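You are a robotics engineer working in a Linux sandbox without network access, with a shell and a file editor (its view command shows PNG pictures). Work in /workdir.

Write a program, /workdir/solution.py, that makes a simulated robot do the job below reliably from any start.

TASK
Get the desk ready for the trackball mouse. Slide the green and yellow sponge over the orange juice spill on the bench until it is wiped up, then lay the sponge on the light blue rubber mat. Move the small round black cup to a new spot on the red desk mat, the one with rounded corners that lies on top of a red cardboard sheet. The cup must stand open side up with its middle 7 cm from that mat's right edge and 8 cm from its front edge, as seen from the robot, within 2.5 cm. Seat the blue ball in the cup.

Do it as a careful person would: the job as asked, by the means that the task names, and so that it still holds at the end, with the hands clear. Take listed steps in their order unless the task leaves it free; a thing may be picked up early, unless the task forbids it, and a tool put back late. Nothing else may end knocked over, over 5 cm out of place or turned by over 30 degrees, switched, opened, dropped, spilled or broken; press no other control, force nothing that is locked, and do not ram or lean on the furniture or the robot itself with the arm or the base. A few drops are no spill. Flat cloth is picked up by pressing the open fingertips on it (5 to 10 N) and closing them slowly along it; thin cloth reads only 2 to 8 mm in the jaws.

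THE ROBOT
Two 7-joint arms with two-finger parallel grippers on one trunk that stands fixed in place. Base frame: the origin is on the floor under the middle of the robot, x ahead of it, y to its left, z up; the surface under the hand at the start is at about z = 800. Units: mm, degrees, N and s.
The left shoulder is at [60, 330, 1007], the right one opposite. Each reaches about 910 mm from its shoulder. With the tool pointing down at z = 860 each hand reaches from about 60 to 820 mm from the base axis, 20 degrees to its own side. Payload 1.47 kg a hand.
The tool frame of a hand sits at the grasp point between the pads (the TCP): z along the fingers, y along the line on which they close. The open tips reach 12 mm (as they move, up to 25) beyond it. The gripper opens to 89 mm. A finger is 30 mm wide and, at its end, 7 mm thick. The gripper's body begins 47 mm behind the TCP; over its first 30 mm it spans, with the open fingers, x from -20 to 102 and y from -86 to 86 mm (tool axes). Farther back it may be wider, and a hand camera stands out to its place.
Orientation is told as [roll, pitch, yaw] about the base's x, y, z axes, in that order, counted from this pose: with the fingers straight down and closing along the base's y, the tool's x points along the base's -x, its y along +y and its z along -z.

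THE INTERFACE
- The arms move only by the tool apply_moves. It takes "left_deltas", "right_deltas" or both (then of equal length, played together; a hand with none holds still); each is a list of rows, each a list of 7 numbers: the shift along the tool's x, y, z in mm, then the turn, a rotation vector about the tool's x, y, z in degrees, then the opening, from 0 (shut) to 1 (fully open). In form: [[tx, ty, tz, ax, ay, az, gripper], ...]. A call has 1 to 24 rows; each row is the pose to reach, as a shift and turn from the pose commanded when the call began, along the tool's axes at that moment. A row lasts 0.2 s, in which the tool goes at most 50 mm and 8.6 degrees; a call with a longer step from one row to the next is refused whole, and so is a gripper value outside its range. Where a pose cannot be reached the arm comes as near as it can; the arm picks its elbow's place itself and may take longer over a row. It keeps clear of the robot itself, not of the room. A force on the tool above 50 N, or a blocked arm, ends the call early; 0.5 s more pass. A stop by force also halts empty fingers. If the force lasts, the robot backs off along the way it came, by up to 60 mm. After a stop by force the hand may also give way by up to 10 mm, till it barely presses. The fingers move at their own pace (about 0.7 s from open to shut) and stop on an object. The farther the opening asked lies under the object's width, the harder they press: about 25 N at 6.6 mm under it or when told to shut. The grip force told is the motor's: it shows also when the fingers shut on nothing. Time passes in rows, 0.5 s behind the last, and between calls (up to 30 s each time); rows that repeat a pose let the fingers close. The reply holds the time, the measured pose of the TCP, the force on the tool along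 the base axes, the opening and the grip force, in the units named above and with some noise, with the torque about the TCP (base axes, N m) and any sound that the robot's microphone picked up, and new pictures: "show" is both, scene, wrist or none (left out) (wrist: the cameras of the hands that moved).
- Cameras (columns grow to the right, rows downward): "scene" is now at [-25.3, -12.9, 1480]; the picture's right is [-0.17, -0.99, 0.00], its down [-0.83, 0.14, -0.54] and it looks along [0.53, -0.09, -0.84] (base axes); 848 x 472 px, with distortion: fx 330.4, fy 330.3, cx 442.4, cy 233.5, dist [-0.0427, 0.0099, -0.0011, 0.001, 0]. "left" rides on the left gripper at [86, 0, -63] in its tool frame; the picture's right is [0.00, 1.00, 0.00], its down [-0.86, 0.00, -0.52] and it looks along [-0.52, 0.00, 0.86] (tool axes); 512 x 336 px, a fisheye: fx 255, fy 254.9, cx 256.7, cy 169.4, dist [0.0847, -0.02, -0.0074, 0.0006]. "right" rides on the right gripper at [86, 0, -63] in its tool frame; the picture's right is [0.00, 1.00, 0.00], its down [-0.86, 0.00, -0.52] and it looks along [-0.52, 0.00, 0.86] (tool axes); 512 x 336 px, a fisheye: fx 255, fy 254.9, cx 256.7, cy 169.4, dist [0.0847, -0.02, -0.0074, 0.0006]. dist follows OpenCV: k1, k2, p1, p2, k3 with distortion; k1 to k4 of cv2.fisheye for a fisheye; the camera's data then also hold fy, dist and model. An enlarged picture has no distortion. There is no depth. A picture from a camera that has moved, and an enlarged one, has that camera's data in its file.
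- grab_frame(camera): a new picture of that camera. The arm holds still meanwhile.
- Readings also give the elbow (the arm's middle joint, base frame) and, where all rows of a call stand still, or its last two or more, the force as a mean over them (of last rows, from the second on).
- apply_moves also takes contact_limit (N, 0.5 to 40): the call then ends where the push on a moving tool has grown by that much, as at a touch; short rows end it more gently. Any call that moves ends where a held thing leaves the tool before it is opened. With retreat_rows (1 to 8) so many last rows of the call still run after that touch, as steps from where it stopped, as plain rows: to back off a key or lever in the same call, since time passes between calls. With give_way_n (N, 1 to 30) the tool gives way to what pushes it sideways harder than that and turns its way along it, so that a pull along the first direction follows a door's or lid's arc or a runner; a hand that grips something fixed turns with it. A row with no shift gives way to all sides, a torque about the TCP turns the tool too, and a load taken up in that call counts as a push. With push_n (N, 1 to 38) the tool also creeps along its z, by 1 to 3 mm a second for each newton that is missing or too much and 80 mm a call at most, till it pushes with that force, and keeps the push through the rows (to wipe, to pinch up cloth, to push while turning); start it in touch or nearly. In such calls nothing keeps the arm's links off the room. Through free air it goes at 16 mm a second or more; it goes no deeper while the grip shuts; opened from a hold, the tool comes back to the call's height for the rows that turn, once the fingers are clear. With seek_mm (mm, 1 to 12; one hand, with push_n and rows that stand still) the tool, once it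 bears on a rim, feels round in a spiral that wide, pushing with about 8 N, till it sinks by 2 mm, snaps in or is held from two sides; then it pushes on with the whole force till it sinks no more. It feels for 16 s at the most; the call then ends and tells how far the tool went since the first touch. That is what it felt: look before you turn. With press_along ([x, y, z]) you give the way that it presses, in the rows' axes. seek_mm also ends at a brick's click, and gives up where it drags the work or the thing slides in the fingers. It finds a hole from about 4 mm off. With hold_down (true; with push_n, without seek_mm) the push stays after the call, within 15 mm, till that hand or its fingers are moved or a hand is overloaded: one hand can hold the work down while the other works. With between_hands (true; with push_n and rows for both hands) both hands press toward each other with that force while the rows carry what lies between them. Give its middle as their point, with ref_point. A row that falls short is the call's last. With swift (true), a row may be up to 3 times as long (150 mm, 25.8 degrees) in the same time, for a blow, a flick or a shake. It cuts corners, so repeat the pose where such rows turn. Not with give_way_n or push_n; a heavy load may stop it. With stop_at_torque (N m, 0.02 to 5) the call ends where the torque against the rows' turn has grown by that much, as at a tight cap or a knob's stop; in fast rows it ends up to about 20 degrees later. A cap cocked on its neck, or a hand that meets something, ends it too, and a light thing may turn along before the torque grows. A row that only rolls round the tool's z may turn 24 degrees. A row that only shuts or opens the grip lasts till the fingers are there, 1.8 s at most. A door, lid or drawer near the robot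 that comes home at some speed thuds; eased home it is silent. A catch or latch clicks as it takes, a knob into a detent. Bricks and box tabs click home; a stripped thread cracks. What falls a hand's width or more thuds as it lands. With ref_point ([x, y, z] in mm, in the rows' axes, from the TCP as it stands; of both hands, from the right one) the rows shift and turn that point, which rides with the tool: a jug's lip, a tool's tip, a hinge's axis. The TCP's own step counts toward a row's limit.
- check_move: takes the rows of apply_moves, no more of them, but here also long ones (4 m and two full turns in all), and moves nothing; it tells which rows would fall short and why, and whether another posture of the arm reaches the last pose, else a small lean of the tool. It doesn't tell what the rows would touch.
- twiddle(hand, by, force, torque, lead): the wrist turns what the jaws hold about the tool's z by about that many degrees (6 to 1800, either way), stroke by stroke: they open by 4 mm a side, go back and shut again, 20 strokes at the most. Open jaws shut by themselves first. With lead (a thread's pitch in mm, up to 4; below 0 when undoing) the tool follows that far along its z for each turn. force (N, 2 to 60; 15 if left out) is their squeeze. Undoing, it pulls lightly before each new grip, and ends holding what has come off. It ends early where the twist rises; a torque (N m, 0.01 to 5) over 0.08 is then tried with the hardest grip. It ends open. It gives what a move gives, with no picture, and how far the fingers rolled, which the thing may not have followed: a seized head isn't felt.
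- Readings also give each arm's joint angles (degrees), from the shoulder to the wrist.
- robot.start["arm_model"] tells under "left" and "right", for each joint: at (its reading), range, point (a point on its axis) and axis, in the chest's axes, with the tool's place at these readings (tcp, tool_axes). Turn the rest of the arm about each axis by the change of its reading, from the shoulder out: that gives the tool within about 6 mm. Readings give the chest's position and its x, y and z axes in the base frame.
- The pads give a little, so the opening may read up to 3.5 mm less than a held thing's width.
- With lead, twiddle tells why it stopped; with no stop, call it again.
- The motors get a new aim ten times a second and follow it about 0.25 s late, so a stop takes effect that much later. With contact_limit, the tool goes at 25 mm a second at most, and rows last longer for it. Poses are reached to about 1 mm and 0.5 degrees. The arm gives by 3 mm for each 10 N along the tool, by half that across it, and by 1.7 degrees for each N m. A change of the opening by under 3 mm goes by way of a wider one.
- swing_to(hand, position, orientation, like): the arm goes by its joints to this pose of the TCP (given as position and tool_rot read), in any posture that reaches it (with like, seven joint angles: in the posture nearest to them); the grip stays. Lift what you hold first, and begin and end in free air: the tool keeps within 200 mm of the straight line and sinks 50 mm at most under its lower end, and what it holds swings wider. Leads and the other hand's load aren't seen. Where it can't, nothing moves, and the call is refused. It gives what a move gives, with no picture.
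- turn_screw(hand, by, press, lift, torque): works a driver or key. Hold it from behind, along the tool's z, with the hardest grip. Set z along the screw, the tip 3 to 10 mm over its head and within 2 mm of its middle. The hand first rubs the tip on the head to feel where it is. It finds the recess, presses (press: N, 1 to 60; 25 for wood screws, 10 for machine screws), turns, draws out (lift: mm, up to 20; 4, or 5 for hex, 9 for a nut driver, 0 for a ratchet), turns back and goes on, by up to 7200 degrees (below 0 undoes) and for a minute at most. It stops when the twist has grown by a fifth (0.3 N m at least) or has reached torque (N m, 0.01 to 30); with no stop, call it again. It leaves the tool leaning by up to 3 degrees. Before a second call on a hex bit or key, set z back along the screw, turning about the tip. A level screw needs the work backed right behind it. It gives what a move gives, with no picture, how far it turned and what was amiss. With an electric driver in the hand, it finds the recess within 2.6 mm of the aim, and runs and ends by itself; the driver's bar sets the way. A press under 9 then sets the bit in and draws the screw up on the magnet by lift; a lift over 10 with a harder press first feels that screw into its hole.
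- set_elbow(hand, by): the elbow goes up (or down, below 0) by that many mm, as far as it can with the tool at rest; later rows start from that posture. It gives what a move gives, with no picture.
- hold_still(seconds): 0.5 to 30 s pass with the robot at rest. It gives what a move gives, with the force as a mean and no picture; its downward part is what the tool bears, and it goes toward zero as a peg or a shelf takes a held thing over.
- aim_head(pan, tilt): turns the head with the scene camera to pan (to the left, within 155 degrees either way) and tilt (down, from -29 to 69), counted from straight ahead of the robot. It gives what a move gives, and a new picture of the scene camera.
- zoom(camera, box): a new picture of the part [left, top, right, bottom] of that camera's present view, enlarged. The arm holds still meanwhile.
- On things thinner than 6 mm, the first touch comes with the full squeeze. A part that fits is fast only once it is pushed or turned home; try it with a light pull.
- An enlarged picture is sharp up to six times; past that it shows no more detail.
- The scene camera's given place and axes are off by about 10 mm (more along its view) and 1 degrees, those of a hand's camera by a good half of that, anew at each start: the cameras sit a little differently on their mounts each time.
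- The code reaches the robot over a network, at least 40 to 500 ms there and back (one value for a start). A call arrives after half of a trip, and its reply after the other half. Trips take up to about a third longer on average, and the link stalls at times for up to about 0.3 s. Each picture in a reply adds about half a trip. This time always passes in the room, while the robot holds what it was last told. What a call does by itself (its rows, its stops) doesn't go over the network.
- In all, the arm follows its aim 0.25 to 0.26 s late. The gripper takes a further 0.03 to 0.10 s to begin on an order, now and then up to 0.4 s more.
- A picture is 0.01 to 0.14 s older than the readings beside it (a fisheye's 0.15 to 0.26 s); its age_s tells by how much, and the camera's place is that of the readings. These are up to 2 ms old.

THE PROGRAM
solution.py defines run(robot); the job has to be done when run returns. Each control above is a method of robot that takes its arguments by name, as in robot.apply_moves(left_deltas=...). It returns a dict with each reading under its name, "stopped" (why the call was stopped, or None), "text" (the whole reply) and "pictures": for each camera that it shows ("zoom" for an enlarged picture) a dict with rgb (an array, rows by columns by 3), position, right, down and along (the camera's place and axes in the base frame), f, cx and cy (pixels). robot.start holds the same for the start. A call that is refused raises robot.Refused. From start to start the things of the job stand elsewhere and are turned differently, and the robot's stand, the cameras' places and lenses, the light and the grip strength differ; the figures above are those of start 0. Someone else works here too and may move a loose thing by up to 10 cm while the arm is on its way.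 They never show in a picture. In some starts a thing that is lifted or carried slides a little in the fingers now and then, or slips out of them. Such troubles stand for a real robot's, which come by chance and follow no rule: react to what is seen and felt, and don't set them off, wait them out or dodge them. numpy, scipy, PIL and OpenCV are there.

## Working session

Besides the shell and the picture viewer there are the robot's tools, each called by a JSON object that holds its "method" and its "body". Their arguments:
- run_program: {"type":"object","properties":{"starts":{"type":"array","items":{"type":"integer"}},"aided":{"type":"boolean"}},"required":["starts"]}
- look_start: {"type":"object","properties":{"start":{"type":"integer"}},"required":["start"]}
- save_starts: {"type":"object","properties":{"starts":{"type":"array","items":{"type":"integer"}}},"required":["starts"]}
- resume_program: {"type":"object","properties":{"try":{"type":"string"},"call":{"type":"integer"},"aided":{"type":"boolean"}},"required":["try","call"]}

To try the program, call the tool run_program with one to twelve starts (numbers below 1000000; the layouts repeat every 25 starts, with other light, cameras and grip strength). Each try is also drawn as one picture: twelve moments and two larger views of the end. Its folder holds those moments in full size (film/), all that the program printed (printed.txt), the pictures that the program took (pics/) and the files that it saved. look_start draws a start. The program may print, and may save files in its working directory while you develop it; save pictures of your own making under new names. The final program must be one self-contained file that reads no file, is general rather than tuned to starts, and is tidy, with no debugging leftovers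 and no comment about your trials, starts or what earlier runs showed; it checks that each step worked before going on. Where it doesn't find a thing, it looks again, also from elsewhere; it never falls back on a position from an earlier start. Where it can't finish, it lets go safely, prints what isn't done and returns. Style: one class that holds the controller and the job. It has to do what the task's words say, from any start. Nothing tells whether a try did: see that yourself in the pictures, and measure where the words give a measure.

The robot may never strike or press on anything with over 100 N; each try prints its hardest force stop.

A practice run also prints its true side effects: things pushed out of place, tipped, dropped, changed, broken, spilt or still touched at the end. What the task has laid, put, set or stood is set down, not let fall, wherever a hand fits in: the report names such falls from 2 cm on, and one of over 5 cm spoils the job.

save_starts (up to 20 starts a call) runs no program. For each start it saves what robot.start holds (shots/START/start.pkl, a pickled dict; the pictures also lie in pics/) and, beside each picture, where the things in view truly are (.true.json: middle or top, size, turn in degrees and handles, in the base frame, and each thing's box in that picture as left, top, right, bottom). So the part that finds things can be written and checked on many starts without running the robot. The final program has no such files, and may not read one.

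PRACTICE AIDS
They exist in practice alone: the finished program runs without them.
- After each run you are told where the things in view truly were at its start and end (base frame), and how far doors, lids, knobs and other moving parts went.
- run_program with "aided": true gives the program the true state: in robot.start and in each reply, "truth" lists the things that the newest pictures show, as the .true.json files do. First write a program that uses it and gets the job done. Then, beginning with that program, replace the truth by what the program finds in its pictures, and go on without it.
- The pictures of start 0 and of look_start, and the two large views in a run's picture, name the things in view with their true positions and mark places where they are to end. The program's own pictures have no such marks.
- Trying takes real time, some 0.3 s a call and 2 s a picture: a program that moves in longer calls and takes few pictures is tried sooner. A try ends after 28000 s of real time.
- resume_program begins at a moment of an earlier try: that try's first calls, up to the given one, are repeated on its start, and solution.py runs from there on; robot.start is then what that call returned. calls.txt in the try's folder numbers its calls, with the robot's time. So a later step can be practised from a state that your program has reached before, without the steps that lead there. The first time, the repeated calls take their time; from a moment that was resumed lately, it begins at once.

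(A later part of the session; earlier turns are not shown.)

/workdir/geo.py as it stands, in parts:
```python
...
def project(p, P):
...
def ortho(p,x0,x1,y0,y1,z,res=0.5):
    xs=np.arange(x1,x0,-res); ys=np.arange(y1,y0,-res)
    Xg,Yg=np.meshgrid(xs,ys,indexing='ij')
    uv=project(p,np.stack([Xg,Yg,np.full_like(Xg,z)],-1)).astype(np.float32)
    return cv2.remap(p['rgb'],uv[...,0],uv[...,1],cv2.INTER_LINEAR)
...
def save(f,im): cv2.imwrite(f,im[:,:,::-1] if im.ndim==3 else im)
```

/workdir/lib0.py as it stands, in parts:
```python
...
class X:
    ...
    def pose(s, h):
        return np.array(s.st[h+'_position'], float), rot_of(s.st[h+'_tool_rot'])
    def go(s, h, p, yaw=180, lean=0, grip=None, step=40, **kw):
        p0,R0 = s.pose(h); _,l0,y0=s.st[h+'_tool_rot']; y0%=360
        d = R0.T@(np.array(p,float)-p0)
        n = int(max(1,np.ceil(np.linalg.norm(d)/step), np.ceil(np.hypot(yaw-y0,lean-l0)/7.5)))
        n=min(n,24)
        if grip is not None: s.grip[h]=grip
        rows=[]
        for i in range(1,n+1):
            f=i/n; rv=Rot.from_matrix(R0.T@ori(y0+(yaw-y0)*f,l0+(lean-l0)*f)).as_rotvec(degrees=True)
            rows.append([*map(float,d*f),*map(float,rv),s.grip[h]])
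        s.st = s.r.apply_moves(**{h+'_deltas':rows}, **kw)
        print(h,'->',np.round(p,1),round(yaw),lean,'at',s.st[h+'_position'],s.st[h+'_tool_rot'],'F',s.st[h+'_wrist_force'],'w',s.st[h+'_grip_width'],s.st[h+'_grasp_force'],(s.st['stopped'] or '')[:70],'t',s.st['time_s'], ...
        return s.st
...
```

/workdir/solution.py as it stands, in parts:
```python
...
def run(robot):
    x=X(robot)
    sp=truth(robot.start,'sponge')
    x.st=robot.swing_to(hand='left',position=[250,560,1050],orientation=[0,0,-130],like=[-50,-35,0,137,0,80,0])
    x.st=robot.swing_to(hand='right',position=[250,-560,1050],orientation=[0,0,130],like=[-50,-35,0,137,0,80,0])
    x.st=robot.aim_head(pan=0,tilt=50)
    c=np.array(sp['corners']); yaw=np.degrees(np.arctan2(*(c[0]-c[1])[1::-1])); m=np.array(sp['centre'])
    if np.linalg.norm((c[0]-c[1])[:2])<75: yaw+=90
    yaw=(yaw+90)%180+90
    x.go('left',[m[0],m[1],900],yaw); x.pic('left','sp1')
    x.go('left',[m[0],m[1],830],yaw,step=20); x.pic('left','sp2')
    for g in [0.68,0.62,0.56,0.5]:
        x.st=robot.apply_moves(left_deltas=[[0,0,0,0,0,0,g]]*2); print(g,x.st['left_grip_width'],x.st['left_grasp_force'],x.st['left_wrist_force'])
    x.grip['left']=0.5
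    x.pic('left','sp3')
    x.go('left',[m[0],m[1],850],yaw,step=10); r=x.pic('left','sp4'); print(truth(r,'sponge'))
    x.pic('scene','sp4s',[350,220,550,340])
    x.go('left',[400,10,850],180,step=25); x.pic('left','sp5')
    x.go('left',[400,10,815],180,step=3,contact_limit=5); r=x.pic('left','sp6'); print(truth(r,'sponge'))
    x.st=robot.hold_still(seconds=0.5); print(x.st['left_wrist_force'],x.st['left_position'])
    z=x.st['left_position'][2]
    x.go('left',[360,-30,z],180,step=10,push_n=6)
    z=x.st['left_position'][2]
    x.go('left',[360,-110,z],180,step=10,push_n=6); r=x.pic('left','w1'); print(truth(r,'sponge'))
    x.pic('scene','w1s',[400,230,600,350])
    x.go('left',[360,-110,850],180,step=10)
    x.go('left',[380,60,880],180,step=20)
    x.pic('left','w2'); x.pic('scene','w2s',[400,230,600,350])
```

View /workdir/tmp/a.png

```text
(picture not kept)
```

View /workdir/tmp/b.png

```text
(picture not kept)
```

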